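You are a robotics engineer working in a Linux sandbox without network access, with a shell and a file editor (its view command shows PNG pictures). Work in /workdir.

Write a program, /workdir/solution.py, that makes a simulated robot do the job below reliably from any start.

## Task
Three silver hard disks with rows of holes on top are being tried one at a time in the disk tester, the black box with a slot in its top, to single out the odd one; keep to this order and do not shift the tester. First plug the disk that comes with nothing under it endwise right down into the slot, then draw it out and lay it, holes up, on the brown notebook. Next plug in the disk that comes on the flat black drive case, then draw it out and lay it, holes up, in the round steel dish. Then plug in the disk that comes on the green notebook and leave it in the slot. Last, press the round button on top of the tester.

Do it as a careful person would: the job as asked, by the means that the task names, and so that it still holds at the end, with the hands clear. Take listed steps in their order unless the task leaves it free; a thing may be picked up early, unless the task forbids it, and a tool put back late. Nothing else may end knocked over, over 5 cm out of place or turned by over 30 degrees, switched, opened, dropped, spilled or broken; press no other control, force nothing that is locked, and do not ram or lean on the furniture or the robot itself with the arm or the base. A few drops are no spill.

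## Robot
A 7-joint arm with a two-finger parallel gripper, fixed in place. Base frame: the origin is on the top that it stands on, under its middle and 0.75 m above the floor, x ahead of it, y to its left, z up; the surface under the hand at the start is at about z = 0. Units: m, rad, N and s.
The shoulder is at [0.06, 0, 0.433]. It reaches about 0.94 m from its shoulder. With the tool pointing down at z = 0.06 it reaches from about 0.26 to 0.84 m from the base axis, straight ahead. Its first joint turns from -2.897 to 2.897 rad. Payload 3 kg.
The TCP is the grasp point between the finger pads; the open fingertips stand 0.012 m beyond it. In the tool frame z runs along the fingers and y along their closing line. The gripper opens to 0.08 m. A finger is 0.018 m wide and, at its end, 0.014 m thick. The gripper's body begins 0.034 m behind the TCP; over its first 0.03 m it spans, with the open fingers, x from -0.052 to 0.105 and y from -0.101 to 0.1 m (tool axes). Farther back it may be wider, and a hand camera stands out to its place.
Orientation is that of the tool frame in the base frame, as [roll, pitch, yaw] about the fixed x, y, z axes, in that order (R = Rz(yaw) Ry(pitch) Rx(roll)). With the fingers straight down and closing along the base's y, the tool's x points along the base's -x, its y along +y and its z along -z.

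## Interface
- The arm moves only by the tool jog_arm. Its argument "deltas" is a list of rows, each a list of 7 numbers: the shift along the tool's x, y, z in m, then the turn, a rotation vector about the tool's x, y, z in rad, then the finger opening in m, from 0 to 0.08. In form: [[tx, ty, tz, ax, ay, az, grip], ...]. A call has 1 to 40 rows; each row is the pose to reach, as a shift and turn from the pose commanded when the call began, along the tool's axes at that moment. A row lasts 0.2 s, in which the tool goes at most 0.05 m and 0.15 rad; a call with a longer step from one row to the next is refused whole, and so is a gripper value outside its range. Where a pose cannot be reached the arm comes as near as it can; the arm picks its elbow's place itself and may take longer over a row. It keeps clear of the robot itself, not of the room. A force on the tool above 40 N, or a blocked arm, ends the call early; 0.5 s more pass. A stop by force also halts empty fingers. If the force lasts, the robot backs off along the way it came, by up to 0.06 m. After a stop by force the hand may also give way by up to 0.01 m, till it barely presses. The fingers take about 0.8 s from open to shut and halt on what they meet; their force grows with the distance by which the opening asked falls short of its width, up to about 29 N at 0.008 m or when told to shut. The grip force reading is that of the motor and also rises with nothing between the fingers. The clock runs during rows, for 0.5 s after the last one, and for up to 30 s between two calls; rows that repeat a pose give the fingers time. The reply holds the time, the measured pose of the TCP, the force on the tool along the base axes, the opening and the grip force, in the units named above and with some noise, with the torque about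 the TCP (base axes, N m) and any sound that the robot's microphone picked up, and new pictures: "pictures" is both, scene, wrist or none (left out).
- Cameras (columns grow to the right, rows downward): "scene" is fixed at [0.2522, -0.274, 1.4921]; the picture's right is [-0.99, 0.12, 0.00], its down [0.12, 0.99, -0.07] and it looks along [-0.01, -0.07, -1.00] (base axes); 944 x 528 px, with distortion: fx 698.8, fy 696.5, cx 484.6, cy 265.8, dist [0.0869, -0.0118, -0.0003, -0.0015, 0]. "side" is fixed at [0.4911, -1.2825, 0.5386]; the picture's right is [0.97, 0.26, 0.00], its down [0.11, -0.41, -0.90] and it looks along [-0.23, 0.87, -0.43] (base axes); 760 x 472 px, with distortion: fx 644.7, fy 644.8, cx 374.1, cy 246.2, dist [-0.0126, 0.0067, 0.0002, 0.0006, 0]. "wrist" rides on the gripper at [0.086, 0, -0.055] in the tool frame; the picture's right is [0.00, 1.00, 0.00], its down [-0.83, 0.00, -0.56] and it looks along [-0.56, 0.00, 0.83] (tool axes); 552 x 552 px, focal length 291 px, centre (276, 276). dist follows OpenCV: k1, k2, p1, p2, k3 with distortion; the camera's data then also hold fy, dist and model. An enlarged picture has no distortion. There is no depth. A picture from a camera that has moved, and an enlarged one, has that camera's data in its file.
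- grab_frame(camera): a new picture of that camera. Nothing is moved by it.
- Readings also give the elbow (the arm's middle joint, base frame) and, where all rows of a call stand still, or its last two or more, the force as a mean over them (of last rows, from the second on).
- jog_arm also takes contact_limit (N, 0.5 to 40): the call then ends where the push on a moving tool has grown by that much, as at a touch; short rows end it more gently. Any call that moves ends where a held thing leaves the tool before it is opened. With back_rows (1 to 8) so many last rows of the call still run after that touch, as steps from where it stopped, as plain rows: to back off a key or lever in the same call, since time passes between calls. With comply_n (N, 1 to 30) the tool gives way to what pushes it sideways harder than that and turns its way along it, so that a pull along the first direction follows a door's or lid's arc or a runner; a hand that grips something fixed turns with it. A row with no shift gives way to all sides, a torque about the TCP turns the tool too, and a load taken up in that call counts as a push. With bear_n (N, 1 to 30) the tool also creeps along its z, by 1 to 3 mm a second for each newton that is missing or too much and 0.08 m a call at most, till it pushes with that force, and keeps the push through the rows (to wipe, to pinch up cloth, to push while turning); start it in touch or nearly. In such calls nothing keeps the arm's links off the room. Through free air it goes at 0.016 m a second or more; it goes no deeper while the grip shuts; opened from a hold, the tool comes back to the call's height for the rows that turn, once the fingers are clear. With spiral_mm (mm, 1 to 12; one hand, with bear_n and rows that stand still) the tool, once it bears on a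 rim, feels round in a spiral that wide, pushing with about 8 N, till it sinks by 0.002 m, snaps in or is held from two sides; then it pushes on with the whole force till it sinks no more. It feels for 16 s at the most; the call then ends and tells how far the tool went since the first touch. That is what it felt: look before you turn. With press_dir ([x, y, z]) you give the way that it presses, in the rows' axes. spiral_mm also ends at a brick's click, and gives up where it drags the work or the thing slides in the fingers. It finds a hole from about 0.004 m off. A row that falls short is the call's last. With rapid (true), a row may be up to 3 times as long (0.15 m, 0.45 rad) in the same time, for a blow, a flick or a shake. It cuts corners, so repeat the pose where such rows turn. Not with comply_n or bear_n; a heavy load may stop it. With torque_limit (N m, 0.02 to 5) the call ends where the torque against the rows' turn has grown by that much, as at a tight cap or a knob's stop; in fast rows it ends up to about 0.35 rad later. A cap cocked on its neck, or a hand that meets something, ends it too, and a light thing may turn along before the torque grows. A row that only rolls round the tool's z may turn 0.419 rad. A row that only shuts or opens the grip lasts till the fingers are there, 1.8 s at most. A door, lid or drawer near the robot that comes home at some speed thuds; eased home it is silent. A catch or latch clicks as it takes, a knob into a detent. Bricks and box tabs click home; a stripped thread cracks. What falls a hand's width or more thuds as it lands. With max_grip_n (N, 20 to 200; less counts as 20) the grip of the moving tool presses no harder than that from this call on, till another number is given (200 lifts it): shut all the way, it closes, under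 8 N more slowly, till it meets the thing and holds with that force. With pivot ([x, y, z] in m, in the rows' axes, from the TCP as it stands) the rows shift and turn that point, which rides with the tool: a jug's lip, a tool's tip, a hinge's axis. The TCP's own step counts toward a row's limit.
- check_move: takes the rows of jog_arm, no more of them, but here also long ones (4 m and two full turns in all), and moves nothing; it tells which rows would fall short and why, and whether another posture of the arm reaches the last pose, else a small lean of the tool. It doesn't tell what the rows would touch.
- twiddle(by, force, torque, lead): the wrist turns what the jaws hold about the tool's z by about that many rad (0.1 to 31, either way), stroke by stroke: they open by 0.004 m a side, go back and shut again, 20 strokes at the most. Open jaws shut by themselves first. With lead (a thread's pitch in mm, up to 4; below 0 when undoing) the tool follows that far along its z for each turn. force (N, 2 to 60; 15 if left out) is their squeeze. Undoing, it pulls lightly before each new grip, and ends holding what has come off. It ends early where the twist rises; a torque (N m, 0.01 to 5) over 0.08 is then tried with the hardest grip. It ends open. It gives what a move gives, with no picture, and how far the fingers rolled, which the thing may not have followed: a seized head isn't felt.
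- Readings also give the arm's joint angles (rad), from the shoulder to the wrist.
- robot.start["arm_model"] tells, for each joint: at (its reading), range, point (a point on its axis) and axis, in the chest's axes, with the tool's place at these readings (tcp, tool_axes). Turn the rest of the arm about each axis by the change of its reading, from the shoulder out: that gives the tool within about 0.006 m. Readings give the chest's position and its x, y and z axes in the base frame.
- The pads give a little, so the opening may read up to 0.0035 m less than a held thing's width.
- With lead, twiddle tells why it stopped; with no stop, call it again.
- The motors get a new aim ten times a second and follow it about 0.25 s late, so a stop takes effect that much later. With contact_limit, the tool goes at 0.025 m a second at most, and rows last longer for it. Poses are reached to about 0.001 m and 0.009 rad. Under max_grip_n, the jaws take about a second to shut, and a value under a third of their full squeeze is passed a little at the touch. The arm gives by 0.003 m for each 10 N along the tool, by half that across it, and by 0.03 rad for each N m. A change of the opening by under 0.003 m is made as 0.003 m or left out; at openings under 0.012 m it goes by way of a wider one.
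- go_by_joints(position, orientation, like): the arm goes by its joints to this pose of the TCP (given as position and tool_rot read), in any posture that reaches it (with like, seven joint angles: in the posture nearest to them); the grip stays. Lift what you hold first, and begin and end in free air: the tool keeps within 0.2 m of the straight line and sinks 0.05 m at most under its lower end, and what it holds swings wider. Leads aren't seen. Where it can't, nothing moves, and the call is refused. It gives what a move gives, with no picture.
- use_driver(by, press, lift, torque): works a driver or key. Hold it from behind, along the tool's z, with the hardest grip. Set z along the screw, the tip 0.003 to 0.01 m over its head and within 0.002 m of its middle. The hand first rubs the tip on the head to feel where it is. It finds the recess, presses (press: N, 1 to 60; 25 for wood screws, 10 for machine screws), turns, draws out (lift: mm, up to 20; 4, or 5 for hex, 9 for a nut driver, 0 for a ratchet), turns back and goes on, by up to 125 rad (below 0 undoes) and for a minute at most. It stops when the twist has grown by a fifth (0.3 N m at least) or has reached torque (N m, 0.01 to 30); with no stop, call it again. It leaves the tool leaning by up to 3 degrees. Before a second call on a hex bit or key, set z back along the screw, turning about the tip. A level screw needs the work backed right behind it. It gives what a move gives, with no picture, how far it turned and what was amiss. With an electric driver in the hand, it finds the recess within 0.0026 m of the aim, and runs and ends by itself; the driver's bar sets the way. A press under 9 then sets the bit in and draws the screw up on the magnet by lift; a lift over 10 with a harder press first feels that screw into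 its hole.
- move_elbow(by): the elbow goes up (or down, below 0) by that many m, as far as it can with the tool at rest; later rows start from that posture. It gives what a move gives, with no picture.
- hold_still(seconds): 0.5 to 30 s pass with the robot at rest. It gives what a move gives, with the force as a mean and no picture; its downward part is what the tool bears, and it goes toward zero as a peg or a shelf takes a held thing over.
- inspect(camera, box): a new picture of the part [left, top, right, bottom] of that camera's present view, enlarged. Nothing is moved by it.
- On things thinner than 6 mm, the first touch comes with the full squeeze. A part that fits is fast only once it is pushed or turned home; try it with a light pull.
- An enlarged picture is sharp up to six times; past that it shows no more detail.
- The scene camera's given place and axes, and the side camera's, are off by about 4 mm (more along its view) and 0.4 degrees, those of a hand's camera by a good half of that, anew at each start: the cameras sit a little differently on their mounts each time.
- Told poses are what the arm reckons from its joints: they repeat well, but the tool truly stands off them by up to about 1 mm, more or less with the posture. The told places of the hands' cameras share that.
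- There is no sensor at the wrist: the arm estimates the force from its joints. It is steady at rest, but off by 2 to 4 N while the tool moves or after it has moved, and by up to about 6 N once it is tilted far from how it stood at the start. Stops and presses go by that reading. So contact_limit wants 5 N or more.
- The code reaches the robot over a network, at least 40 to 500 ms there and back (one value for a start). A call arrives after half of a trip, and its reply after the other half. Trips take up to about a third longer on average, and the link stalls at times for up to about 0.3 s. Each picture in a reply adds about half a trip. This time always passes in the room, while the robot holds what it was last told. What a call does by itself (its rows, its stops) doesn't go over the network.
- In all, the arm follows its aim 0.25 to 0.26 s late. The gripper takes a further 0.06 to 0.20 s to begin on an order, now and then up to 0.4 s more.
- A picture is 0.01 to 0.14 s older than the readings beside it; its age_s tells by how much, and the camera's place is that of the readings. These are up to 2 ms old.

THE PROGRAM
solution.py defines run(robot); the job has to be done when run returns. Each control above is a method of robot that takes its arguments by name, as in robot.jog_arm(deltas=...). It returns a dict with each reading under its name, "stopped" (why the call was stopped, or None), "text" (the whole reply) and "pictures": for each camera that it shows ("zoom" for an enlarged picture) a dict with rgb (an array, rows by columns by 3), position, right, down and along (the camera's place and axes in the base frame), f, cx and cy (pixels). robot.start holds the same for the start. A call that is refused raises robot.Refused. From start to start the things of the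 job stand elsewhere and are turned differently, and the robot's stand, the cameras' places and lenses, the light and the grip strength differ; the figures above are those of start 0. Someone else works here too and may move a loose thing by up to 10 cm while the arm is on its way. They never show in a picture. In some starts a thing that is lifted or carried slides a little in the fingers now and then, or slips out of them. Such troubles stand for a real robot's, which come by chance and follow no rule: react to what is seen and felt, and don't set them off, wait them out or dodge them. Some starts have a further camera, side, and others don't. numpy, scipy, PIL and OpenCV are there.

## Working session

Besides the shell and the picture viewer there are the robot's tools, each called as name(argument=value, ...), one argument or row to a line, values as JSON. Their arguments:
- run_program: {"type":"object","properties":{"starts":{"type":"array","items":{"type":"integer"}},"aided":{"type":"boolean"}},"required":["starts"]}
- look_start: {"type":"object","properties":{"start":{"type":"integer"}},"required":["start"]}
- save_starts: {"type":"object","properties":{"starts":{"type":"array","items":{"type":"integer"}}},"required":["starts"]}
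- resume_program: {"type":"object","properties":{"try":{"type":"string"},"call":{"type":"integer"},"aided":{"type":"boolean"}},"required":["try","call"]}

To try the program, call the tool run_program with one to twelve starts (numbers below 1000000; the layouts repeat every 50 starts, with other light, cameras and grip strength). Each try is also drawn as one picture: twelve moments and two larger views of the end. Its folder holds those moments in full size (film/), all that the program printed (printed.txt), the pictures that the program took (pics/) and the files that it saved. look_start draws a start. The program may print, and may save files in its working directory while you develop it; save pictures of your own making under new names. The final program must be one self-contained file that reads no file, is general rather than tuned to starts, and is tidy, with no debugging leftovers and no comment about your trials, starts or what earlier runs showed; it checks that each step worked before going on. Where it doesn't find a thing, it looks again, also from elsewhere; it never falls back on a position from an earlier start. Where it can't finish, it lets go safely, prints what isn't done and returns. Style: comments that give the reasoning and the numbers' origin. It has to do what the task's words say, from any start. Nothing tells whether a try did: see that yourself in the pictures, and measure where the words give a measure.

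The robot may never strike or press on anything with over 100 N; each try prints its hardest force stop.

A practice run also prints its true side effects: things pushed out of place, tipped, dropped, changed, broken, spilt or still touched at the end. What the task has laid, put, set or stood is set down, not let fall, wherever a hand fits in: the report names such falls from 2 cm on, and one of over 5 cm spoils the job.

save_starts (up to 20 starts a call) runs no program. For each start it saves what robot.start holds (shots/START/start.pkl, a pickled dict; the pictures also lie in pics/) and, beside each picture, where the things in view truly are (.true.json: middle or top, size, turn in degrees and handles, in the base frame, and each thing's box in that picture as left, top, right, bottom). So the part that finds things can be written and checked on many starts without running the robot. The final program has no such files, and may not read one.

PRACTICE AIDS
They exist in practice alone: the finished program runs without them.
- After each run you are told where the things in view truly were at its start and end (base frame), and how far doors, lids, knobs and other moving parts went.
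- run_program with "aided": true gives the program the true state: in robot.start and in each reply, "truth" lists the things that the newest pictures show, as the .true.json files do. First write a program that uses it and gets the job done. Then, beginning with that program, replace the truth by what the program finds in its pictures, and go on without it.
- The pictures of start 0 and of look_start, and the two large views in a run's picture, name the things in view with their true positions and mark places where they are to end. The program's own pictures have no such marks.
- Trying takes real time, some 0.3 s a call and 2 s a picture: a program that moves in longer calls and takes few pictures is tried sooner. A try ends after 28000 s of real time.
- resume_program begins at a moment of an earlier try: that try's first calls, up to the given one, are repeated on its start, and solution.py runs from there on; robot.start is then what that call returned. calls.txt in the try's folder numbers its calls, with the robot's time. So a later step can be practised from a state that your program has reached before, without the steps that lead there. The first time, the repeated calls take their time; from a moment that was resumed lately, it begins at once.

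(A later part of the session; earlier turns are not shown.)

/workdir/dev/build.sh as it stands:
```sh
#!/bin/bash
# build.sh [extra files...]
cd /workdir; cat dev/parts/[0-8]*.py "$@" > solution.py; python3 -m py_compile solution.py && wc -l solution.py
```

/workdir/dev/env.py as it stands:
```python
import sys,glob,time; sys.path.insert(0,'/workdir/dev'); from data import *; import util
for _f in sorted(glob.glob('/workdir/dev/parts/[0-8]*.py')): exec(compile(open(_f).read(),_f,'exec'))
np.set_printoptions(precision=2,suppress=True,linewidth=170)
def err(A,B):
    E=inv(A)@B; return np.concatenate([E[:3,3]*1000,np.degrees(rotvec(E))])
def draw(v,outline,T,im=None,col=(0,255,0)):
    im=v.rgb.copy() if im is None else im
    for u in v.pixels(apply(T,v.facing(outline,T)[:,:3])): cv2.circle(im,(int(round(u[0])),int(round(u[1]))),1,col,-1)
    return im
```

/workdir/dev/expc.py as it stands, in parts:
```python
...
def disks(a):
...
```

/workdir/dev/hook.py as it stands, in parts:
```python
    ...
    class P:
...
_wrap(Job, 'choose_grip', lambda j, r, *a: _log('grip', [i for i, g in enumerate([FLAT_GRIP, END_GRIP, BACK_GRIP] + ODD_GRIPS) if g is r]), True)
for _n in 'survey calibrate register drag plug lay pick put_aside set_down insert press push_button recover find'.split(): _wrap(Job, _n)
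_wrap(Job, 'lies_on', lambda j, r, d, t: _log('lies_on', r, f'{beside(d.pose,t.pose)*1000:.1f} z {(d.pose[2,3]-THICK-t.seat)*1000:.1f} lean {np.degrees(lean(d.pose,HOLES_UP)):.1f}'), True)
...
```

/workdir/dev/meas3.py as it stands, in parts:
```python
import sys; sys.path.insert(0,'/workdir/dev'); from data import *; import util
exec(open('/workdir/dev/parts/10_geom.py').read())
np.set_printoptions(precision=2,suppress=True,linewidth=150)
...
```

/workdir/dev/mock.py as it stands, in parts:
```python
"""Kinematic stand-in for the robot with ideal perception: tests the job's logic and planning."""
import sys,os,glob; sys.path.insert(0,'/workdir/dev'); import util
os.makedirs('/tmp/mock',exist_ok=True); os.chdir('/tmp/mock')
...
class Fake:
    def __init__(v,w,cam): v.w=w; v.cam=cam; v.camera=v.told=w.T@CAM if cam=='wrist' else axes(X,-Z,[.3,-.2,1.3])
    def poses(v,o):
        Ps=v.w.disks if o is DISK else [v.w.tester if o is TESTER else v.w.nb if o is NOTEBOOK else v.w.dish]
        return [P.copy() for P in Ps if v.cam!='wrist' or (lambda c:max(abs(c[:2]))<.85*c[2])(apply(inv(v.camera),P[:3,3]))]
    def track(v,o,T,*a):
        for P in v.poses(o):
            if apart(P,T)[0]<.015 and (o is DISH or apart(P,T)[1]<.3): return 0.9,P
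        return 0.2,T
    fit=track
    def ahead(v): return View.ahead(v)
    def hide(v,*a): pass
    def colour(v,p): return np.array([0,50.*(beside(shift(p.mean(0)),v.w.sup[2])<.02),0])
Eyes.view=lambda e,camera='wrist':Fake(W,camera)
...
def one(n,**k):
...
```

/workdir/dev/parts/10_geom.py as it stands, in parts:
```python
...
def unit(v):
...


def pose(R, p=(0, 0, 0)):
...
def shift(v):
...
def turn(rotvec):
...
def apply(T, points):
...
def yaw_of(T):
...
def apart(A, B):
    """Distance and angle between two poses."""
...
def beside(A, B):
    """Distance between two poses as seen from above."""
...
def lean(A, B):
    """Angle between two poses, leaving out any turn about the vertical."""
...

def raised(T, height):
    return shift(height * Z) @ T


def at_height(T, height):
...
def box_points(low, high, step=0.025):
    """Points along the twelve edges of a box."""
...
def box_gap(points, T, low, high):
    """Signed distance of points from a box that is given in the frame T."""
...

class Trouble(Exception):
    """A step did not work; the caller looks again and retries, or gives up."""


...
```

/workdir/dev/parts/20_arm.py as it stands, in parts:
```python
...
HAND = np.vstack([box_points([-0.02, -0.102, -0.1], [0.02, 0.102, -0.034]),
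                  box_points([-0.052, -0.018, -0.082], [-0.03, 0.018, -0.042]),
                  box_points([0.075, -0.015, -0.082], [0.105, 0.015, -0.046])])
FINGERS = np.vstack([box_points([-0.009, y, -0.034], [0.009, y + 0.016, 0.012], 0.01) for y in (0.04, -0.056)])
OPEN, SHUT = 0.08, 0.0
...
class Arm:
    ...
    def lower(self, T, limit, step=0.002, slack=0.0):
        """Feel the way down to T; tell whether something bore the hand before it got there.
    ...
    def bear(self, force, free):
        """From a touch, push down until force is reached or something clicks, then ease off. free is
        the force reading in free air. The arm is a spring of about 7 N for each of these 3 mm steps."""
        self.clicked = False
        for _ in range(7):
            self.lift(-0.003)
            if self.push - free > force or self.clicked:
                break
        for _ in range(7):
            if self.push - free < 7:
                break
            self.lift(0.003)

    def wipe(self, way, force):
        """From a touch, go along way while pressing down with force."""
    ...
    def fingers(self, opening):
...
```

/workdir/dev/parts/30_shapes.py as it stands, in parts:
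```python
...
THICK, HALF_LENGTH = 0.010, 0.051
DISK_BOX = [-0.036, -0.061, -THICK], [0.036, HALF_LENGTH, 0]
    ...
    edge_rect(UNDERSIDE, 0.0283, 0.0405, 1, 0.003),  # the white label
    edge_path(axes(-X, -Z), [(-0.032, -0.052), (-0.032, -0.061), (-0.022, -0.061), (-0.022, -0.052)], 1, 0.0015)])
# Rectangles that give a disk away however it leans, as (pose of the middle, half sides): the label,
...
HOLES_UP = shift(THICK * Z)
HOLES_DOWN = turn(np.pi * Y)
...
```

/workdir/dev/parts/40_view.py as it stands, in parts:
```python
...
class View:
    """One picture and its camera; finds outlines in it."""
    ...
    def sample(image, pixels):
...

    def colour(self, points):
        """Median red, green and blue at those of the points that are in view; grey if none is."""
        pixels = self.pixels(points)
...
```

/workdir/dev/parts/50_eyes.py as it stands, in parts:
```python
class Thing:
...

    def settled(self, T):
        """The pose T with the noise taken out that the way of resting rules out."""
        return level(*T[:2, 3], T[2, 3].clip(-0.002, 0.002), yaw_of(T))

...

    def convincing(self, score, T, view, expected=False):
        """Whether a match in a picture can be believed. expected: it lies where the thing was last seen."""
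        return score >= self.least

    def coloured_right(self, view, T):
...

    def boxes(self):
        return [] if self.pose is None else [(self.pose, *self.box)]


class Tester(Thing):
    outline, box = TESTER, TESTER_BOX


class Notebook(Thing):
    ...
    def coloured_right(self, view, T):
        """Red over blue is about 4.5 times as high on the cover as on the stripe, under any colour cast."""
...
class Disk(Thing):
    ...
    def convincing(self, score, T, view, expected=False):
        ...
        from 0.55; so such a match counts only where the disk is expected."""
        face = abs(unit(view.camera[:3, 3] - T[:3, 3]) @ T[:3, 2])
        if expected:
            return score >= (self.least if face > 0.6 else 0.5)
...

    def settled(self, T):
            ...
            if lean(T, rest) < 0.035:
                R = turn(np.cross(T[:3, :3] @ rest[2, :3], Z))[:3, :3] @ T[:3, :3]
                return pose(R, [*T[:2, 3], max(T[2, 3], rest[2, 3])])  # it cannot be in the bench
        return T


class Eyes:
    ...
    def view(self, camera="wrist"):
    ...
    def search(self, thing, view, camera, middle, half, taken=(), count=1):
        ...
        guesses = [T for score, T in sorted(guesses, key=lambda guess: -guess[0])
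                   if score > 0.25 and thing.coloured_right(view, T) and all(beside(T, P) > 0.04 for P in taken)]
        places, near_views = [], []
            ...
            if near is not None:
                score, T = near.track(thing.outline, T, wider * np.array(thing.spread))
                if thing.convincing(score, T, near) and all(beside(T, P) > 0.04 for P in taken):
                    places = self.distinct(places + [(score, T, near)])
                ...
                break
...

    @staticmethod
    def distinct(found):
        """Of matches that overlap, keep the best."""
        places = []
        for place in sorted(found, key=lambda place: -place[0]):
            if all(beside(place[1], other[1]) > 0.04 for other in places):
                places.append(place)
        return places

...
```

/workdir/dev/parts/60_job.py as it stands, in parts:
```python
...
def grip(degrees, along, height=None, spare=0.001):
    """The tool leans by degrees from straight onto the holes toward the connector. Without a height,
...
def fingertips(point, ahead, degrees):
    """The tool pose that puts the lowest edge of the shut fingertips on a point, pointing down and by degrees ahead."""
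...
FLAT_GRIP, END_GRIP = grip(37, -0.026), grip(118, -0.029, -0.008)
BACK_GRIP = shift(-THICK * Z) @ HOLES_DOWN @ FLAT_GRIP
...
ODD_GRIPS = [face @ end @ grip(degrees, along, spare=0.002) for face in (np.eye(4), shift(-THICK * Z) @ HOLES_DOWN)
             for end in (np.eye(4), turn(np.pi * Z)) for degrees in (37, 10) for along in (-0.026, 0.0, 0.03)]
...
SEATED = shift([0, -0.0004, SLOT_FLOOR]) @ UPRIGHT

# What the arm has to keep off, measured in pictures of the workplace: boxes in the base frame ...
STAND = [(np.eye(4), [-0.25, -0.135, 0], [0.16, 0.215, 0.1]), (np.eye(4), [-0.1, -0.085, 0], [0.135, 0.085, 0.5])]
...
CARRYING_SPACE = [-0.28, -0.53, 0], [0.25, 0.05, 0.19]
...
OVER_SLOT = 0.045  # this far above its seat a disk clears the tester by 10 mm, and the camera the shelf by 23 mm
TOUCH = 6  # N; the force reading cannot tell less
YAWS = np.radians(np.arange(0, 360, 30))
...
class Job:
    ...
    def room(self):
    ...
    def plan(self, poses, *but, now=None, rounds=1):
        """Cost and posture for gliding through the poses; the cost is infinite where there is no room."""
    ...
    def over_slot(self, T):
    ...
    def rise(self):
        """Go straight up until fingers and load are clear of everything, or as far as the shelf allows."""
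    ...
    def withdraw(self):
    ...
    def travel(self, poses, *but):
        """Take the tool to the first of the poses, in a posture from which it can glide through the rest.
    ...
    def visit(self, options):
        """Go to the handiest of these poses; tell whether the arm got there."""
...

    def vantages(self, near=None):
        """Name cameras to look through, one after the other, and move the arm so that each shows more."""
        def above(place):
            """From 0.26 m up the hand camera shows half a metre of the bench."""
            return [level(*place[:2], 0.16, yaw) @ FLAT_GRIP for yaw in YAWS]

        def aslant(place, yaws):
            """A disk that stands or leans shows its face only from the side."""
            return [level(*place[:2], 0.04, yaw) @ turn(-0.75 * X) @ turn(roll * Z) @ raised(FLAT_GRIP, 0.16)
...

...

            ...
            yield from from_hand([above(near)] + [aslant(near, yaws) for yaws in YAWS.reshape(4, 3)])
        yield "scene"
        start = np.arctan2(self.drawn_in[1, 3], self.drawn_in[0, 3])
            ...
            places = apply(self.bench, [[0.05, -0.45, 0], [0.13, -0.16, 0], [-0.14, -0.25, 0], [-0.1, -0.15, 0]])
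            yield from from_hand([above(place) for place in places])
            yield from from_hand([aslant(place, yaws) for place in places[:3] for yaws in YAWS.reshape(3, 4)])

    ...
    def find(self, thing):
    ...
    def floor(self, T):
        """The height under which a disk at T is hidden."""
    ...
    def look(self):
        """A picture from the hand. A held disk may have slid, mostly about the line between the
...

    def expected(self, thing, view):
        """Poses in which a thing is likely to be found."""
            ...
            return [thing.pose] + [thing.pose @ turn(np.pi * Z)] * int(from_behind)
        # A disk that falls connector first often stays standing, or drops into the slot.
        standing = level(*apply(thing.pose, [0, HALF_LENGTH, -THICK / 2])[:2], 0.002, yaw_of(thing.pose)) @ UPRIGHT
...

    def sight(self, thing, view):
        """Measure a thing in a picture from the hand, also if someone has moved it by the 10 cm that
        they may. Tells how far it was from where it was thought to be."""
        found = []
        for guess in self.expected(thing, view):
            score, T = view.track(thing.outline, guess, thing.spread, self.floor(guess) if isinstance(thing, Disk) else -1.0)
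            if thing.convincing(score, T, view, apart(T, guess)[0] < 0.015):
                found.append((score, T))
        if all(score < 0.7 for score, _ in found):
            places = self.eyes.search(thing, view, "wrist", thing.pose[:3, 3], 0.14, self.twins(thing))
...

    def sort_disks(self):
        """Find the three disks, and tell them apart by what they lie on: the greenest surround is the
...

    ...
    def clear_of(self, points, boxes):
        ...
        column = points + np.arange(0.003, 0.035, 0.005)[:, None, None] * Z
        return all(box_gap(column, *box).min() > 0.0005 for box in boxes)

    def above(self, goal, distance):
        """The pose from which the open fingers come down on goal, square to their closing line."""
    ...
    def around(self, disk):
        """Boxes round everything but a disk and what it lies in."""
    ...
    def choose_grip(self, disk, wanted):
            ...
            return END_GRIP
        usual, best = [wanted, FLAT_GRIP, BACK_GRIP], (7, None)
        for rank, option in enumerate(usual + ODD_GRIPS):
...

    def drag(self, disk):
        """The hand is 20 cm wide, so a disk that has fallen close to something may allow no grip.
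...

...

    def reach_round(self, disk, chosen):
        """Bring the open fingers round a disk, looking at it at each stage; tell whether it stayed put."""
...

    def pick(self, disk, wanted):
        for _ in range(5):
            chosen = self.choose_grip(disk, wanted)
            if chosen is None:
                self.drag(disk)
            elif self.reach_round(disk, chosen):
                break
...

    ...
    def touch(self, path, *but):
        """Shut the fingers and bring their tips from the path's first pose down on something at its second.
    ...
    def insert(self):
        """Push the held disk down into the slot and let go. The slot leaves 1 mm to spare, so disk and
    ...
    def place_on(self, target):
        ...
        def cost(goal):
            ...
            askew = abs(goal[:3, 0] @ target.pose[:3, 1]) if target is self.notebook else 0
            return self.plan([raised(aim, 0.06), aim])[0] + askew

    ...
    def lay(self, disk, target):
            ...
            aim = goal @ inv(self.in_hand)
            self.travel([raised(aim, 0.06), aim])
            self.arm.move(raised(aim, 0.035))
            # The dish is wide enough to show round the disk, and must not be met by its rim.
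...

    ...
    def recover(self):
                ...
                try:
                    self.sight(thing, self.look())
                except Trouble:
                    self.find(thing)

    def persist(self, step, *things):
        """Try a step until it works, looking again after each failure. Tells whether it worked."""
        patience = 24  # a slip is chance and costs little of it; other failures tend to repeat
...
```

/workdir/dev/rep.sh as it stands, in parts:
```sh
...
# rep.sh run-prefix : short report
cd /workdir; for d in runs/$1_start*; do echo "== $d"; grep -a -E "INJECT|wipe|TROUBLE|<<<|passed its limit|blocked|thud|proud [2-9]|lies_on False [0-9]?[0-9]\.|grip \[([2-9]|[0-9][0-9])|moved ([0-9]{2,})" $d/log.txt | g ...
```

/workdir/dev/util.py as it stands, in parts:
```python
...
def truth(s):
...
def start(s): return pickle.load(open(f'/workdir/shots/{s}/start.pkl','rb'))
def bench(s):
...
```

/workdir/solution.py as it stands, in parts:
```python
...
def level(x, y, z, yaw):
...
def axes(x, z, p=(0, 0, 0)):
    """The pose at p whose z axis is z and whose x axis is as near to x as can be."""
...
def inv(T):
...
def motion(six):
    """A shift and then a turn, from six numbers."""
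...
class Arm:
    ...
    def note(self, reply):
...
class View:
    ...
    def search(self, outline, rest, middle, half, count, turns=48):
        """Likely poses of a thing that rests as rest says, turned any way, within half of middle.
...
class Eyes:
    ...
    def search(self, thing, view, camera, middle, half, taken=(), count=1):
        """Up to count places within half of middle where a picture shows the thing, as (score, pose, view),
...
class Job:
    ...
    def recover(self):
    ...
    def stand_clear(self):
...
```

View /tmp/m.png

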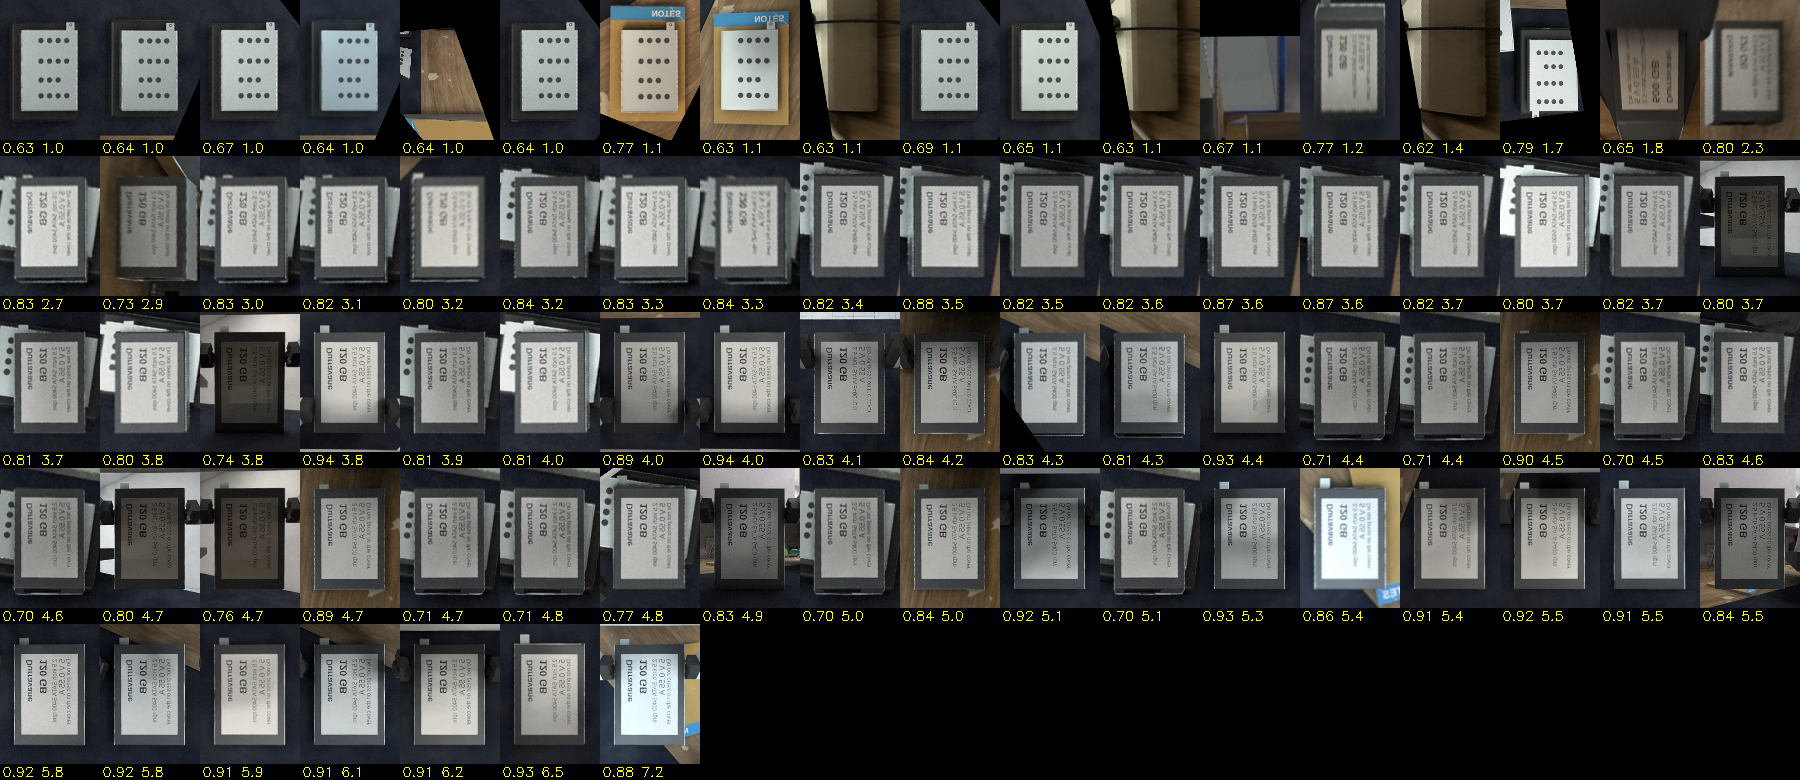

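```bash
cd /workdir; cat > /tmp/e.py <<'EOF'
import sys; sys.path.insert(0,'/workdir/dev'); from sub import sub
sub('30_shapes.py',[
("(-0.022, -0.052)], 1, 0.0015)])","(-0.022, -0.052)], 1, 0.003)])\n# The label's print starts at the tab's end, here, and leaves the other end blank.\nPRINT = np.array([[x, y, -0.0095] for x in np.linspace(-0.022, 0.022, 23) for y in np.linspace(-0.034, -0.018, 9)])")])
sub('40_view.py',[
("    def colour(self, points):",'''    def contrast(self, points):
        """The mean slope of the picture at the points; not a number if few of them are in view."""
        pixels = self.pixels(points)
        seen = self.sample(self.free, pixels)[0] > 0
        slope = np.hypot(self.sample(self.slope_x, pixels), self.sample(self.slope_y, pixels))[0]
        return slope[seen].mean() + 1e-4 if seen.mean() > 0.3 else np.nan

    def squareness(self, T):
        """The cosine between a pose's z axis and its line of sight to the camera."""
        return unit(self.camera[:3, 3] - T[:3, 3]) @ T[:3, 2]

    def colour(self, points):''')])
sub('50_eyes.py',[
('''    def convincing(self, score, T, view, expected=False):
        """Whether a match''','''    def match(self, view, guess, wider=1, floor=-1.0):
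        """Score and pose of the best match near a guess; what is lower than floor is hidden."""
        return view.track(self.outline, guess, wider * np.array(self.spread), floor)

    def convincing(self, score, T, view, expected=False):
        """Whether a match'''),
('''    def convincing(self, score, T, view, expected=False):
        """Seen end on''','''    def match(self, view, guess, wider=1, floor=-1.0):
        """From behind, a disk's outline is nearly the same at both ends, and other rectangles resemble it.
        Its label settles both: the printed end has 2.3 to 7 times the contrast of the blank one."""
        score, T = super().match(view, guess, wider, floor)
        if view.squareness(T) < -0.3:
            ratio = view.contrast(apply(T, PRINT)) / view.contrast(apply(T @ turn(np.pi * Z), PRINT))
            if ratio < 1 / 1.5:
                ratio, (score, T) = 1 / ratio, super().match(view, T @ turn(np.pi * Z), 1, floor)
            score *= 1.1 if ratio > 2 else 0.85 if ratio > 0 else 1
        return score, T

    def convincing(self, score, T, view, expected=False):
        """Seen end on'''),
("        face = abs(unit(view.camera[:3, 3] - T[:3, 3]) @ T[:3, 2])\n","        face = abs(view.squareness(T))\n"),
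("thing.coloured_right(view, T) and all(beside(T, P) > 0.04 for P in taken)]","thing.coloured_right(view, T) and not self.among(T, taken)]"),
("                score, T = near.track(thing.outline, T, wider * np.array(thing.spread))\n                if thing.convincing(score, T, near) and all(beside(T, P) > 0.04 for P in taken):",
 "                score, T = thing.match(near, T, wider)\n                if thing.convincing(score, T, near) and not self.among(T, taken):"),
('''    @staticmethod
    def distinct(found):''','''    @staticmethod
    def among(T, poses):
        """Whether a match is a thing at one of the poses, rather than one that has fallen on top of it."""
        return any(beside(T, P) < 0.04 and lean(T, P) < 0.3 and (apart(T, P)[1] < 0.3 or T[2, 3] < P[2, 3] + 0.007) for P in poses)

    @staticmethod
    def distinct(found):'''),
])
sub('60_job.py',[
(("    def expected(self, thing, view):","        # A disk that falls connector first"),
'''    def expected(self, thing):
        """Poses in which a thing is likely to be found."""
        if not thing.lost or not isinstance(thing, Disk):
            return [] if thing.lost else [thing.pose]
'''),
('''        for guess in self.expected(thing, view):
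            score, T = view.track(thing.outline, guess, thing.spread, self.floor(guess) if isinstance(thing, Disk) else -1.0)
''','''        for guess in self.expected(thing):
            score, T = thing.match(view, guess, floor=self.floor(guess) if isinstance(thing, Disk) else -1.0)
'''),
("    def sort_disks(self):",'''    def relocate(self, thing):
        """Look for a lost thing from where the hand is, then from elsewhere."""
        try:
            self.sight(thing, self.look())
        except Trouble:
            self.find(thing)

    def sort_disks(self):'''),
('''                try:
                    self.sight(thing, self.look())
                except Trouble:
                    self.find(thing)

    def persist''','''                self.relocate(thing)

    def persist'''),
("        usual, best = [wanted, FLAT_GRIP, BACK_GRIP], (7, None)","        usual, best = [wanted, FLAT_GRIP, END_GRIP, BACK_GRIP], (7, None)"),
(("    def drag(self, disk):","    def reach_round"),
'''    def stroke(self, disk, strokes):
        """The first of the strokes (point, way) that the shut fingertips have room for, as the tool's
        poses above the point, at it and at the end of the way."""
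        leans = [(yaw, degrees) for yaw in YAWS for degrees in (0, 30, 45)]
        for point, way in strokes:
            paths = [[raised(T, 0.05), T, shift(way) @ T] for T in (fingertips(point, turn(yaw * Z)[:3, 0], degrees) for yaw, degrees in leans)]
            costs = [self.plan(path)[0] + degrees / 60 for path, (_, degrees) in zip(paths, leans)]
            if np.isfinite(min(costs)):
                return paths[np.argmin(costs)]
        raise Trouble(f"there is no room to reach {disk.name}")

    def room_to_take(self, flats, boxes):
        """For poses of a lying disk, the gap from the boxes to the hand, in the grip that leaves most."""
        hands = np.array([apply(option, np.vstack([HAND, FINGERS])) for option in [FLAT_GRIP, BACK_GRIP] + ODD_GRIPS
                          if (flats[0] @ option)[2, 2] < 0])
        return np.array([min(gaps(apply(T, hands), boxes).max(), 0.02) - 0.5 * max(box_gap(T[:3, 3], self.bench, *CARRYING_SPACE), 0)
                         for T in flats])

    def drag(self, disk):
        """The hand is 20 cm wide, so a disk that has fallen close to something may allow no grip.
        Then it is slid to where there is more room, with the shut fingertips pressed on its top."""
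        boxes, body = self.around(disk), apply(raised(disk.pose, 0.004), box_points(*DISK_BOX))
        rest = HOLES_UP if disk.pose[2, 2] > 0 else HOLES_DOWN
        flat = at_height(levelled(disk.pose, rest), rest[2, 3])
        ways = np.array([length * turn(yaw * Z)[:3, 0] for length in (0.03, 0.06, 0.09, 0.12) for yaw in YAWS])
        swept = np.array([gaps(body + np.linspace(0.1, 1, 10)[:, None, None] * way, boxes).min() for way in ways])
        worth = (self.room_to_take([shift(way) @ flat for way in ways], boxes) - 0.1 * np.linalg.norm(ways, axis=1)
                 + 5 * np.minimum(swept - min(gaps(body, boxes), 0.004), 0))  # it must not push anything along
        top = apply(disk.pose, [0, 0, rest[2, 3] - THICK])
        path = self.stroke(disk, [(top, way) for way in ways[np.argsort(-worth)[:3]]])
        way = path[2][:3, 3] - path[1][:3, 3]
        self.touch(path, disk)
        self.arm.wipe(way, 8)
        return shift(way) @ flat

    def tip_over(self, disk):
        """The fingers cannot span a disk that stands on its long side. Such a one, or one that stands
        out of reach of any grip, is tipped over by its upper edge, toward the side with more room."""
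        boxes, corners = self.around(disk), apply(disk.pose, box_points([-0.036, -HALF_LENGTH, -THICK], DISK_BOX[1], step=1))
        crest, foot = (corners[np.abs(corners[:, 2] - z) < 0.012].mean(0) for z in (corners[:, 2].max(), corners[:, 2].min()))
        options = []
        for side, rest in ((-1, HOLES_UP), (1, HOLES_DOWN)):
            ahead = side * unit(disk.pose[:3, 2] * [1, 1, 0])
            flat = pose(levelled(disk.pose, rest)[:3, :3], [*(foot + crest[2] / 2 * ahead)[:2], rest[2, 3]])
            worth = self.room_to_take([flat], boxes)[0] + 5 * min(gaps(apply(raised(flat, 0.01), box_points(*DISK_BOX)), boxes), 0)
            # Pushed 35 mm past its foot, it is far beyond its balance.
            options.append((worth - 0.002 * side, flat, crest - 0.035 * ahead - 0.01 * Z, ((foot - crest) @ ahead + 0.07) * ahead))
        options.sort(key=lambda option: -option[0])
        path = self.stroke(disk, [option[2:] for option in options])
        self.withdraw()
        self.arm.fingers(SHUT)
        self.travel(path, disk)
        if not self.arm.lower(path[1], TOUCH + 2, 0.004):
            self.arm.lower(path[2], TOUCH + 2, 0.004)
        return next(flat for _, flat, _, way in options if way @ (path[2] - path[1])[:3, 3] > 0)

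    def make_room(self, disk):
        disk.pose = self.tip_over(disk) if abs(disk.pose[2, 2]) < 0.45 else self.drag(disk)
        disk.lost, self.blocked = True, []
        self.rise()
        self.arm.fingers(OPEN)
        self.relocate(disk)

'''),
("                self.drag(disk)\n","                self.make_room(disk)\n"),
("        return all(box_gap(column, *box).min() > 0.0005 for box in boxes)","        return gaps(column, boxes).min() > 0.0005"),
("        for _ in range(5):\n            chosen = self.choose_grip","        for _ in range(7):\n            chosen = self.choose_grip"),
])
sub('10_geom.py',[
("class Trouble(Exception):",'''def gaps(points, boxes):
    """The least distance from a set of points, or from each of a stack of sets, to any of the boxes."""
    return np.min([box_gap(points, *box).min(-1) for box in boxes], axis=0)


class Trouble(Exception):'''),
("def raised(T, height):",'''def levelled(T, rest):
    """The pose T, turned the shortest way until it leans just as the pose rest does."""
    up = T[:3, :3] @ rest[2, :3]
    axis = np.cross(up, Z)
    return pose(turn(axis / np.sinc(lean(T, rest) / np.pi))[:3, :3] @ T[:3, :3], T[:3, 3])


def raised(T, height):''')])
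sub('50_eyes.py',[
('''                R = turn(np.cross(T[:3, :3] @ rest[2, :3], Z))[:3, :3] @ T[:3, :3]
                return pose(R, [*T[:2, 3], max(T[2, 3], rest[2, 3])])  # it cannot be in the bench
''','''                return at_height(levelled(T, rest), max(T[2, 3], rest[2, 3]))  # it cannot be in the bench
''')])
EOF
python3 /tmp/e.py; sed -i "s/register drag plug/register drag tip_over plug/" dev/hook.py; sed -i 's/INJECT|wipe|/INJECT|wipe|tip_over|/' dev/rep.sh
python3 - <<'EOF'
s=open('/workdir/dev/mock.py').read()
s=s.replace("    fit=track\n","    fit=track\n    def squareness(v,T): return View.squareness(v,T)\n    def contrast(v,p): return np.nan\n")
open('/workdir/dev/mock.py','w').write(s)
EOF
grep -a -h -o "carry Ymin.*" runs/02[0-5]*/log.txt | awk '{print int($7/20)*20}' | sort -n | uniq -c; (OMP_NUM_THREADS=1 python3 dev/mock.py drop 0 1 & OMP_NUM_THREADS=1 python3 dev/mock.py drop 3 4; wait); grep -a -n -E "^ *(126|129|280|283|227) " runs/025_start{7,10,6}/calls.txt | cut -c1-150; head -5 runs/025_start7/calls.txt | cut -c1-200
```

```text
     30 80
      1 100
      3 120
     72 140
     34 160
     22 180
      3 200
      3 220
      2 280
3 {'seed': 3, 'drop': 40} ['drop2 [ 0.1 -0.4] up=False', 'drag', 'drag'] calls 263 gap 12 53s the disk slipped out of the fingers. The job is done. 
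0 {'seed': 0, 'drop': 42} ['drop1 [ 0.3 -0.1] up=True', 'drag', 'drag'] calls 258 gap 11 66s the disk slipped out of the fingers. The job is done. 
runs/025_start7/calls.txt:126:126 187.6 s jog_arm
runs/025_start7/calls.txt:129:129 190.5 s grab_frame
runs/025_start10/calls.txt:126:126 185.1 s jog_arm
runs/025_start10/calls.txt:129:129 189.0 s jog_arm
runs/025_start10/calls.txt:227:227 339.2 s go_by_joints
runs/025_start10/calls.txt:280:280 417.8 s jog_arm
runs/025_start10/calls.txt:283:283 421.1 s grab_frame
runs/025_start6/calls.txt:126:126 153.8 s jog_arm
runs/025_start6/calls.txt:129:129 159.1 s go_by_joints
runs/025_start6/calls.txt:227:227 293.9 s jog_arm
runs/025_start6/calls.txt:280:280 365.4 s grab_frame
runs/025_start6/calls.txt:283:283 370.2 s jog_arm
1 0.2 s grab_frame
2 2.0 s inspect
3 2.6 s inspect
4 3.1 s inspect
5 3.6 s inspect
```

```bash
cd /workdir; cat > dev/mkresume.py <<'EOF'
"""mkresume.py RUN GRIP STEPS [disk]: builds solution.py to go on from just after a drop in that run."""
import sys,re,pickle,base64,subprocess; sys.path.insert(0,'/workdir/dev'); import util, numpy as np
run,grip,steps=sys.argv[1:4]; k=int(sys.argv[4]) if len(sys.argv)>4 else 0
n=int(run.split('start')[1])%50; st=util.start(n); o,ex,ey=util.bench(n)
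log=open(f'/workdir/runs/{run}/log.txt').read(); m=re.search(r'mount \d \[([^]]*)\] \[([^]]*)\]',log)
mount=[float(x)/1000 for x in m[1].split()]+[np.radians(float(x)) for x in m[2].split(',')]
def last(name):
    m=re.search(rf'search {name} .*-> \[\([\d.]+, \[([^]]*)\]',log); return [float(x)/1000 for x in m[1].split(',')]
nb=[t for t in util.truth(n) if t['name']=='brown notebook']
S=dict(st={a:(np.array(st[a]).tolist() if a!='arm_model' else {b:np.array(v).tolist() for b,v in st[a].items()}) for a in ('arm_model','chest axes','chest position','position','tool_rot')},cams=list(st['pictures']),o=o.tolist(),ex=ex.tolist(),mount=[float(x) for x in mount],nb=last('the brown notebook'),nbyaw=float(np.radians(nb[0]['yaw'])) if nb else 0,dish=last('the dish'))
open('/tmp/res.py','w').write(f'''
_RS = {S!r}
def run(robot):
    now = dict(robot.start); robot.start.update(_RS['st']); robot.start['pictures'] = dict.fromkeys(_RS['cams'])
    job = Job(robot); job.arm.note(now); B = job.bench = job.tester.pose = axes(np.array(_RS['ex']), Z, _RS['o'])
    job.eyes.mount = motion(np.array(_RS['mount'])); job.notebook.pose = level(*_RS['nb'][:2], 0, _RS['nbyaw']); job.dish.pose = level(*_RS['dish'][:2], 0, 0)
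    for d, x, h in zip(job.disks, (-.1, .05, .22), (0, .016, .007)):
        under = B @ level(x, -.48, h, 0); d.pose = under @ HOLES_UP
        job.supports.append((under, [-0.046, -0.071, -h], [0.046, 0.061, 0])); job.spots.append(under @ shift(-0.005 * Y))
    for t in job.things: t.lost = False
    d = job.disks[{k}]; d.pose, d.lost = job.arm.tool @ inv({grip}_GRIP), True
    job.recover()
    for s in {steps!r}.split(','):
        if not job.persist(*dict(plug=(job.plug, d), nb=(job.lay, d, job.notebook), dish=(job.lay, d, job.dish), get=(job.obtain, d, END_GRIP))[s]): print('FAILED', s); break
    job.stand_clear()
''')
print(subprocess.run(['/workdir/dev/build.sh','dev/hook.py','/tmp/res.py'],capture_output=True,text=True))
EOF
python3 dev/mkresume.py 025_start7 END get; grep -a -E "INJECT" runs/025_start9/log.txt | tail -2 | cut -c1-100; grep -a -n "slipped" runs/025_start9/log.txt | tail -1
```

```text
CompletedProcess(args=['/workdir/dev/build.sh', 'dev/hook.py', '/tmp/res.py'], returncode=0, stdout='1646 solution.py\n', stderr='')
[297   531]     INJECT at [-100.2 -482.9  135.4] jog_arm
[322   580]   INJECT at [-155.  -269.9   88.1] go_by_joints
292:[388   686]    TROUBLE in travel : the disk slipped out of the fingers pic 110 scores []
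```

resume_program(
  try="025_start7",
  call=126,
  aided=true,
)

```text
start 7: the program ran to its end; ended at 387 s after 107 calls; force stops 0; side effects: spare disk was let fall 5 cm into its place; picture: runs/026_start7/film.png
truly, at the start (base frame, m): spare disk middle [0.35, 0.045, 0.005], turned 90.0 degrees; disk tester bay top [0.45, 0.53, 0.02], turned 0.0 degrees; brown notebook middle [0.216, 0.19, 0.004], turned -34.0 degrees; spare disk middle [0.5, 0.045, 0.021], turned 90.0 degrees; steel parts dish middle [0.691, 0.512, 0.021], turned -138.0 degrees; spare disk middle [0.67, 0.045, 0.012], turned 90.0 degrees; test button middle [0.485, 0.498, 0.055], slid to -0.0 (shut 0.0, open 0.002); laptop battery middle [0.6, 0.22, 0.009], turned 5.0 degrees; external drive middle [0.5, 0.05, 0.008], turned 0.0 degrees; green notebook cover middle [0.68, 0.03, 0.007], turned to -0.0 degrees (shut 0.0, open 180.0); green notebook middle [0.68, 0.03, 0.003], turned 0.0 degrees; disk tester middle [0.45, 0.52, 0.028], turned 0.0 degrees; brown notebook cover middle [0.216, 0.19, 0.008], turned to -0.0 degrees (shut 0.0, open 180.0)
truly, at the end (base frame, m): spare disk middle [0.35, 0.046, 0.056], turned 3.0 degrees; disk tester bay top [0.45, 0.53, 0.02], turned 0.0 degrees; brown notebook middle [0.216, 0.19, 0.004], turned -34.0 degrees; spare disk middle [0.5, 0.045, 0.021], turned 90.0 degrees; steel parts dish middle [0.691, 0.512, 0.021], turned -138.0 degrees; spare disk middle [0.67, 0.045, 0.012], turned 90.0 degrees; test button middle [0.485, 0.498, 0.055], slid to -0.0 (shut 0.0, open 0.002); external drive middle [0.5, 0.05, 0.008], turned 0.0 degrees; brown notebook cover middle [0.216, 0.19, 0.008], turned to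 -0.0 degrees (shut 0.0, open 180.0); laptop battery middle [0.6, 0.22, 0.009], turned 5.0 degrees; green notebook cover middle [0.68, 0.03, 0.007], turned to -0.0 degrees (shut 0.0, open 180.0); green notebook middle [0.68, 0.03, 0.003], turned 0.0 degrees; usb charger middle [0.038, 0.304, 0.014], turned -146.0 degrees
truly, parts that move: test button slides from 0 (shut) to 2 (open) mm: -0 at the start, -0 to -0 on the way, -0 at the end; green notebook cover turns from 0 (shut) to 180 (open) degrees: -0 at the start, -0 to -0 on the way, -0 at the end; brown notebook cover turns from 0 (shut) to 180 (open) degrees: -0 at the start, -0 to -0 on the way, -0 at the end; power strip switch turns from -12 (shut) to 12 (open) degrees: -12 at the start, -12 to -12 on the way, -12 at the end
Trouble: the first disk is not where it was.
Trouble: the first disk is not where it was.
Trouble: the first disk is not where it was.
```

```bash
cd /workdir; cut -c1-175 runs/026_start7/log.txt | head -90
```

```text
[  0     0]  recover
[  2   189]   search the first disk wrist pic 1 [0.37, 0.37, 0.4, 0.4, 0.38, 0.43, 0.32, 0.39, 0.38, 0.31, 0.3, 0.37, 0.45, 0.39] -> []
[  2   189]   sight the first disk pic 1  moved 81.6 at [ -5.5 -53.1  49.9] err [-110.6   14.7   19.6] tilt 99.2/90 <<<
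[  2   189]  pick the first disk
[  2   189]   grip [1]
[  4   196]   travel [ -6.4 -56.6 125.3] q [ 0.   0.9  0.7  2.  -1.   0.3 -3.2] gap 54 
[  5   196]   search the first disk wrist pic 2 [0.43, 0.46, 0.38, 0.4, 0.35, 0.33, 0.3, 0.3, 0.31, 0.33, 0.31, 0.39, 0.47, 0.37] -> []
[  5   196]   TROUBLE in sight : the first disk is not where it was pic 2 scores []
[  5   196]  recover
[  8   201]   search the first disk wrist pic 3 [0.52, 0.42, 0.39, 0.4, 0.34, 0.3, 0.31, 0.31, 0.34, 0.32, 0.3, 0.43, 0.39, 0.42] -> []
[  8   201]   sight the first disk pic 3  moved 68.2 at [-2.3  4.6 66.4] err [-107.2   71.6   35.4] tilt 90.0/90 <<<
[  8   201]  pick the first disk
[  8   201]   grip [1]
[ 11   210]   travel [ -2.1  -3.  140.5] q [-0.   1.1  0.9  1.9 -1.2  0.3 -3.2] gap 26 
[ 12   210]   search the first disk wrist pic 4 [0.34, 0.3, 0.41, 0.32, 0.3, 0.29, 0.29, 0.3, 0.34, 0.42, 0.33, 0.42, 0.32, 0.33] -> []
[ 12   210]   TROUBLE in sight : the first disk is not where it was pic 4 scores []
[ 12   210]  recover
[ 15   215]   search the first disk wrist pic 5 [0.45, 0.64, 0.42, 0.4, 0.39, 0.37, 0.34, 0.34, 0.31, 0.34, 0.41, 0.44, 0.64, 0.42] -> []
[ 15   215]   sight the first disk pic 5  moved 16.4 at [ 0.5 12.3 71. ] err [-104.6   80.    40.7] tilt 98.0/90 <<<
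[ 15   215]  pick the first disk
[ 15   215]   grip [1]
[ 18   223]   travel [ -0.6   8.9 145.5] q [ 0.1  1.   0.8  1.9 -1.   0.4 -3.2] gap 8 
[ 19   223]   search the first disk wrist pic 6 [0.3, 0.43, 0.44, 0.43, 0.4, 0.35, 0.35, 0.32, 0.29, 0.31, 0.42, 0.43, 0.43, 0.42] -> []
[ 19   223]   TROUBLE in sight : the first disk is not where it was pic 6 scores []
[ 19   223]  recover
[ 21   228]   search the first disk wrist pic 7 [0.4, 0.41, 0.42, 0.38, 0.35, 0.31, 0.31, 0.29, 0.3, 0.41, 0.33, 0.43, 0.43, 0.44] -> []
[ 21   228]   TROUBLE in sight : the first disk is not where it was pic 7 scores []
[ 21   228]   find the first disk
[ 21   228]    visit failed
[ 21   228]    visit failed
[ 26   242]    travel [-46.4 -68.9 179.2] q [ 0.9  0.5  0.   2.2  0.   0.4 -0.1] gap 30 
[ 27   242]    search the first disk wrist pic 8 [0.65, 0.67, 0.64, 0.66, 0.65, 0.66, 0.53, 0.65, 0.57, 0.53, 0.46, 0.61, 0.65, 0.58] -> []
[ 28   248]    travel [  0.3 -82.  179.2] q [ 0.9  0.5 -0.   2.1  0.2  0.5 -0.9] gap 61 
[ 29   248]    search the first disk wrist pic 9 [0.74] -> [(0.81, [550.0, 463.0, 36.0], 'err [-0.6 -0.5 -0.3] tilt 90.7/90')]
[ 29   248]  pick the first disk
[ 29   248]   grip []
[ 29   248]   tip_over the first disk
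[ 34   263]    travel [101.6 -35.1 126.3] q [0.5 0.9 0.3 1.8 0.7 0.3 1.6] gap 34 
[ 35   267]    lower False left 0.3 F -1.2
[ 36   271]    lower False left -0.3 F -0.2
[ 39   275]   search the first disk wrist pic 10 [0.94] -> [(0.94, [547.0, 418.0, 10.0], 'err [-0.  -0.4 -0.2] tilt 0.1/0')]
[ 39   275]   sight the first disk pic 10  moved 5.4 at [  97.  -112.1   10. ] err [-0.  -0.4 -0. ] tilt 0.0/0
[ 39   275]   grip [7]
[ 41   281]   travel [  96.2 -112.1   85.1] q [0.7 0.9 0.  1.7 0.2 0.7 0.6] gap 55 
[ 42   281]   sight the first disk pic 11 0.95 moved 0.5 at [  97.3 -112.2   10. ] err [ 0.3 -0.6 -0. ] tilt 0.0/0
[ 44   283]   sight the first disk pic 12 0.97 moved 0.3 at [  97.2 -112.4   10. ] err [ 0.2 -0.8 -0. ] tilt 0.0/0
[ 46   287]   lower False left 0.5 F -0.4
[ 47   287]   sight the first disk pic 13 0.98 moved 0.1 at [  97.2 -112.3   10. ] err [ 0.2 -0.7 -0. ] tilt 0.0/0
[ 50   291]   look pic 14 0.97 in hand [-25.7  -1.1  -3.4] [-0.1 27.  -0.1] err [-0.1 -1.5 -0.7] tilt 0.1/0
[ 50   291]  put_aside
[ 54   301]   travel [-100.8 -485.5   82. ] q [-0.5  0.5  0.5  2.7 -1.9  0.4 -0.3] gap 81 carry Ymin -486 Xmax 128 zmax 99
[ 54   301]   set_down
[ 55   301]    look pic 15 0.95 in hand [-25.8   1.   -3.4] [-0.3 26.9 -0.3] err [-0.2 -0.7 -1.2] tilt 0.3/0
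[ 57   306]    lower True left 7.1 F 1.1
[ 58   306]    look pic 16 0.97 in hand [-25.5   0.5  -3.6] [-0.2 27.  -0.3] err [-0.4 -0.3 -0.6] tilt 0.1/0
[ 59   308]  pick the first disk
[ 59   308]   grip [0]
[ 62   314]   travel [-112.8 -462.9   86.1] q [ 0.4  0.4  0.   2.7 -1.7  0.7  0. ] gap 54 
[ 63   314]   sight the first disk pic 17 0.94 moved 0.3 at [-100.1 -484.8   10. ] err [-0.6 -0.4  0. ] tilt 0.0/0
[ 65   316]   sight the first disk pic 18 0.97 moved 0.2 at [-100.  -484.9   10. ] err [-0.5 -0.5  0. ] tilt 0.0/0
[ 67   320]   lower False left 0.3 F 0.7
[ 68   320]   sight the first disk pic 19 0.98 moved 0.1 at [-100.  -484.7   10. ] err [-0.5 -0.4  0. ] tilt 0.0/0
[ 71   323]   look pic 20 0.98 in hand [-0.9  0.4  0.7] [ 0.1  0.1 -0.1] err [-0.  -0.5 -0.6] tilt 0.1/0
[ 71   323]  put_aside
[ 77   337]   travel [ -94.3 -473.9  141.3] q [ 0.4  0.4  0.   2.5 -0.5  1.1 -3.3] gap 85 carry Ymin -497 Xmax -40 zmax 166
[ 77   337]   set_down
[ 78   337]    look pic 21 0.96 in hand [-2.3  0.1  1.7] [ 0.1  0.3 -0.2] err [-1.1 -1.7  0. ] tilt 89.7/90
[ 80   342]    lower True left 8.1 F 1.3
[ 81   342]    look pic 22 0.96 in hand [-1.9  0.1  1.8] [ 0.1 -0.3 -0.1] err [-1.  -2.3 -0.1] tilt 90.5/90
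[ 82   344]  pick the first disk
[ 82   344]   grip [1]
[ 86   352]   travel [-101.  -487.9  150.4] q [-1.4  0.7  0.8  2.7 -2.4 -0.  -2.4] gap 68 
[ 87   352]   search the first disk wrist pic 23 [0.67, 0.68, 0.42, 0.6, 0.6, 0.42, 0.5, 0.47, 0.41, 0.36, 0.45, 0.68, 0.68, 0.62] -> []
[ 87   352]   sight the first disk pic 23  moved 1.7 at [ -96.8 -480.1   51. ] err [-0.3 -0.4 -0. ] tilt 90.0/90
[ 89   357]   sight the first disk pic 24 0.79 moved 0.7 at [ -96.7 -480.4   51. ] err [-0.2 -0.8 -0. ] tilt 90.0/90
[ 91   361]   lower False left 0.4 F -0.4
[ 92   361]   sight the first disk pic 25 0.84 moved 0.9 at [ -97. -481.   51.] err [-0.5 -1.4 -0. ] tilt 90.0/90
[ 95   365]   look pic 26 0.85 in hand [-1.3  0.   1.6] [0.  0.1 0.1] err [-0.3 -1.2 -1.1] tilt 89.9/90
[ 95   365]  put_aside
[100   376]   travel [ -97.4 -484.4  146.9] q [0.1 0.2 0.  2.7 0.1 0.7 0. ] gap 145 carry Ymin -525 Xmax 95 zmax 193
[100   376]   set_down
[101   376]    look pic 27 0.82 in hand [-1.8 -1.   3.1] [0.3 0.1 0.1] err [ 0.7 -0.4 -2.7] tilt 89.8/90
[103   382]    lower True left 5.2 F 0.8
[104   382]    look pic 28 0.83 in hand [-2.1 -0.7  3.3] [0.3 0.2 0.1] err [ 1.3 -0.9 -3.1] tilt 90.2/90
```

```bash
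cd /workdir; cat > /tmp/e.py <<'EOF'
import sys; sys.path.insert(0,'/workdir/dev'); from sub import sub
sub('40_view.py',[
('''    def contrast(self, points):
        """The mean slope of the picture at the points; not a number if few of them are in view."""
        pixels = self.pixels(points)
        seen = self.sample(self.free, pixels)[0] > 0
''','''    def contrast(self, points, floor):
        """The mean slope of the picture at the points; not a number if few of them are in view above floor."""
        pixels = self.pixels(points)
        seen = (self.sample(self.free, pixels)[0] > 0) & (points[:, 2] > floor)
''')])
sub('50_eyes.py',[
("view.contrast(apply(T, PRINT)) / view.contrast(apply(T @ turn(np.pi * Z), PRINT))","view.contrast(apply(T, PRINT), floor) / view.contrast(apply(T @ turn(np.pi * Z), PRINT), floor)"),
('''    def settled(self, T):
        for rest in''','''    def boxes(self):
        """A lost disk may be standing anywhere near to where it was last."""
        if self.lost and self.pose is not None:
            return [(level(*self.pose[:2, 3], 0, 0), [-0.08, -0.08, 0], [0.08, 0.08, 0.112])]
        return super().boxes()

    def settled(self, T):
        for rest in'''),
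])
sub('60_job.py',[
(("    def expected(self, thing):","        if all(score < 0.7"),
'''    def sight(self, thing, view):
        """Measure a thing in a picture from the hand, also if someone has moved it by the 10 cm that
        they may. Tells how far it was from where it was thought to be."""
        found, is_disk = [], isinstance(thing, Disk)
        guess = self.tester.pose @ SEATED if is_disk and thing.lost and self.over_slot(thing.pose) else thing.pose
        score, T = thing.match(view, guess, floor=self.floor(guess) if is_disk else -1.0)
        if thing.convincing(score, T, view, not thing.lost and apart(T, guess)[0] < 0.015):
            found.append((score, T))
'''),
(("    def vantages(self, near=None):","        yield \"scene\""),
'''    def vantages(self, near=None):
        """Name cameras to look through, one after the other, and move the arm so that each shows more."""
        def from_hand(stations):
            return ("wrist" for options in stations if self.visit(options))

        if near is not None:
            yield from from_hand([overhead(near)] + [aslant(near, yaws) for yaws in YAWS.reshape(4, 3)])
'''),
("from_hand([above(place) for place in places])","from_hand([overhead(place) for place in places])"),
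("# What the arm has to keep off,",'''
def overhead(place):
    """Tool poses with the camera 0.26 m above a place, from where it shows half a metre of the bench."""
    return [level(*place[:2], 0.16, yaw) @ FLAT_GRIP for yaw in YAWS]


def aslant(place, yaws):
    """Tool poses from which the camera looks down on a place at 45 degrees, heading as the y axis of a
    frame with one of the yaws. A disk that stands or leans shows its face only so."""
    return [level(*place[:2], 0.05, yaw) @ turn(np.pi / 4 * X) @ turn(roll * Z) @ raised(FLAT_GRIP, 0.15)
            for yaw in yaws for roll in (0, np.pi)]


# What the arm has to keep off,'''),
('''        try:
            self.sight(thing, self.look())
        except Trouble:
            self.find(thing)
''','''        if self.over_slot(thing.pose):  # a disk may have dropped into it
            self.visit(aslant(self.tester.pose[:3, 3], yaw_of(self.tester.pose) + np.array([-0.2, 0, 0.2])))
        try:
            self.sight(thing, self.look())
        except Trouble:
            self.find(thing)
'''),
("            return self.plan([raised(aim, 0.06), aim])[0] + askew","            return self.plan([raised(aim, OVER_PLACE), aim])[0] + askew"),
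("            self.travel([raised(aim, 0.06), aim])\n","            self.travel([raised(aim, OVER_PLACE), aim])\n"),
("TOUCH = 6 ","OVER_PLACE = 0.045  # ... and the dish's rim by 25 mm\nTOUCH = 6 "),
])
EOF
python3 /tmp/e.py; sed -i 's/def contrast(v,p)/def contrast(v,p,f)/' dev/mock.py; python3 - <<'EOF'
exec(open('/workdir/dev/env.py').read())
CAM=axes(Y,[-0.56,0,0.83],[0.086,0,-0.055])
for T in aslant(np.zeros(3),[0])+overhead(np.zeros(3))[:1]: print(T[:3,3],T[:3,2],'cam',(T@CAM)[:3,3],(T@CAM)[:3,2])
EOF
python3 dev/mkresume.py 025_start6 END nb
```

```text
[ 0.   -0.13  0.14] [ 0.    0.99 -0.14] cam [ 0.   -0.17  0.23] [ 0.    0.74 -0.67]
[ 0.   -0.09  0.18] [-0.    0.14 -0.99] cam [-0.   -0.18  0.22] [-0.    0.67 -0.74]
[ 0.   -0.03  0.17] [ 0.   0.6 -0.8] cam [0.   0.01 0.26] [ 0.    0.05 -1.  ]
CompletedProcess(args=['/workdir/dev/build.sh', 'dev/hook.py', '/tmp/res.py'], returncode=0, stdout='1651 solution.py\n', stderr='')
```

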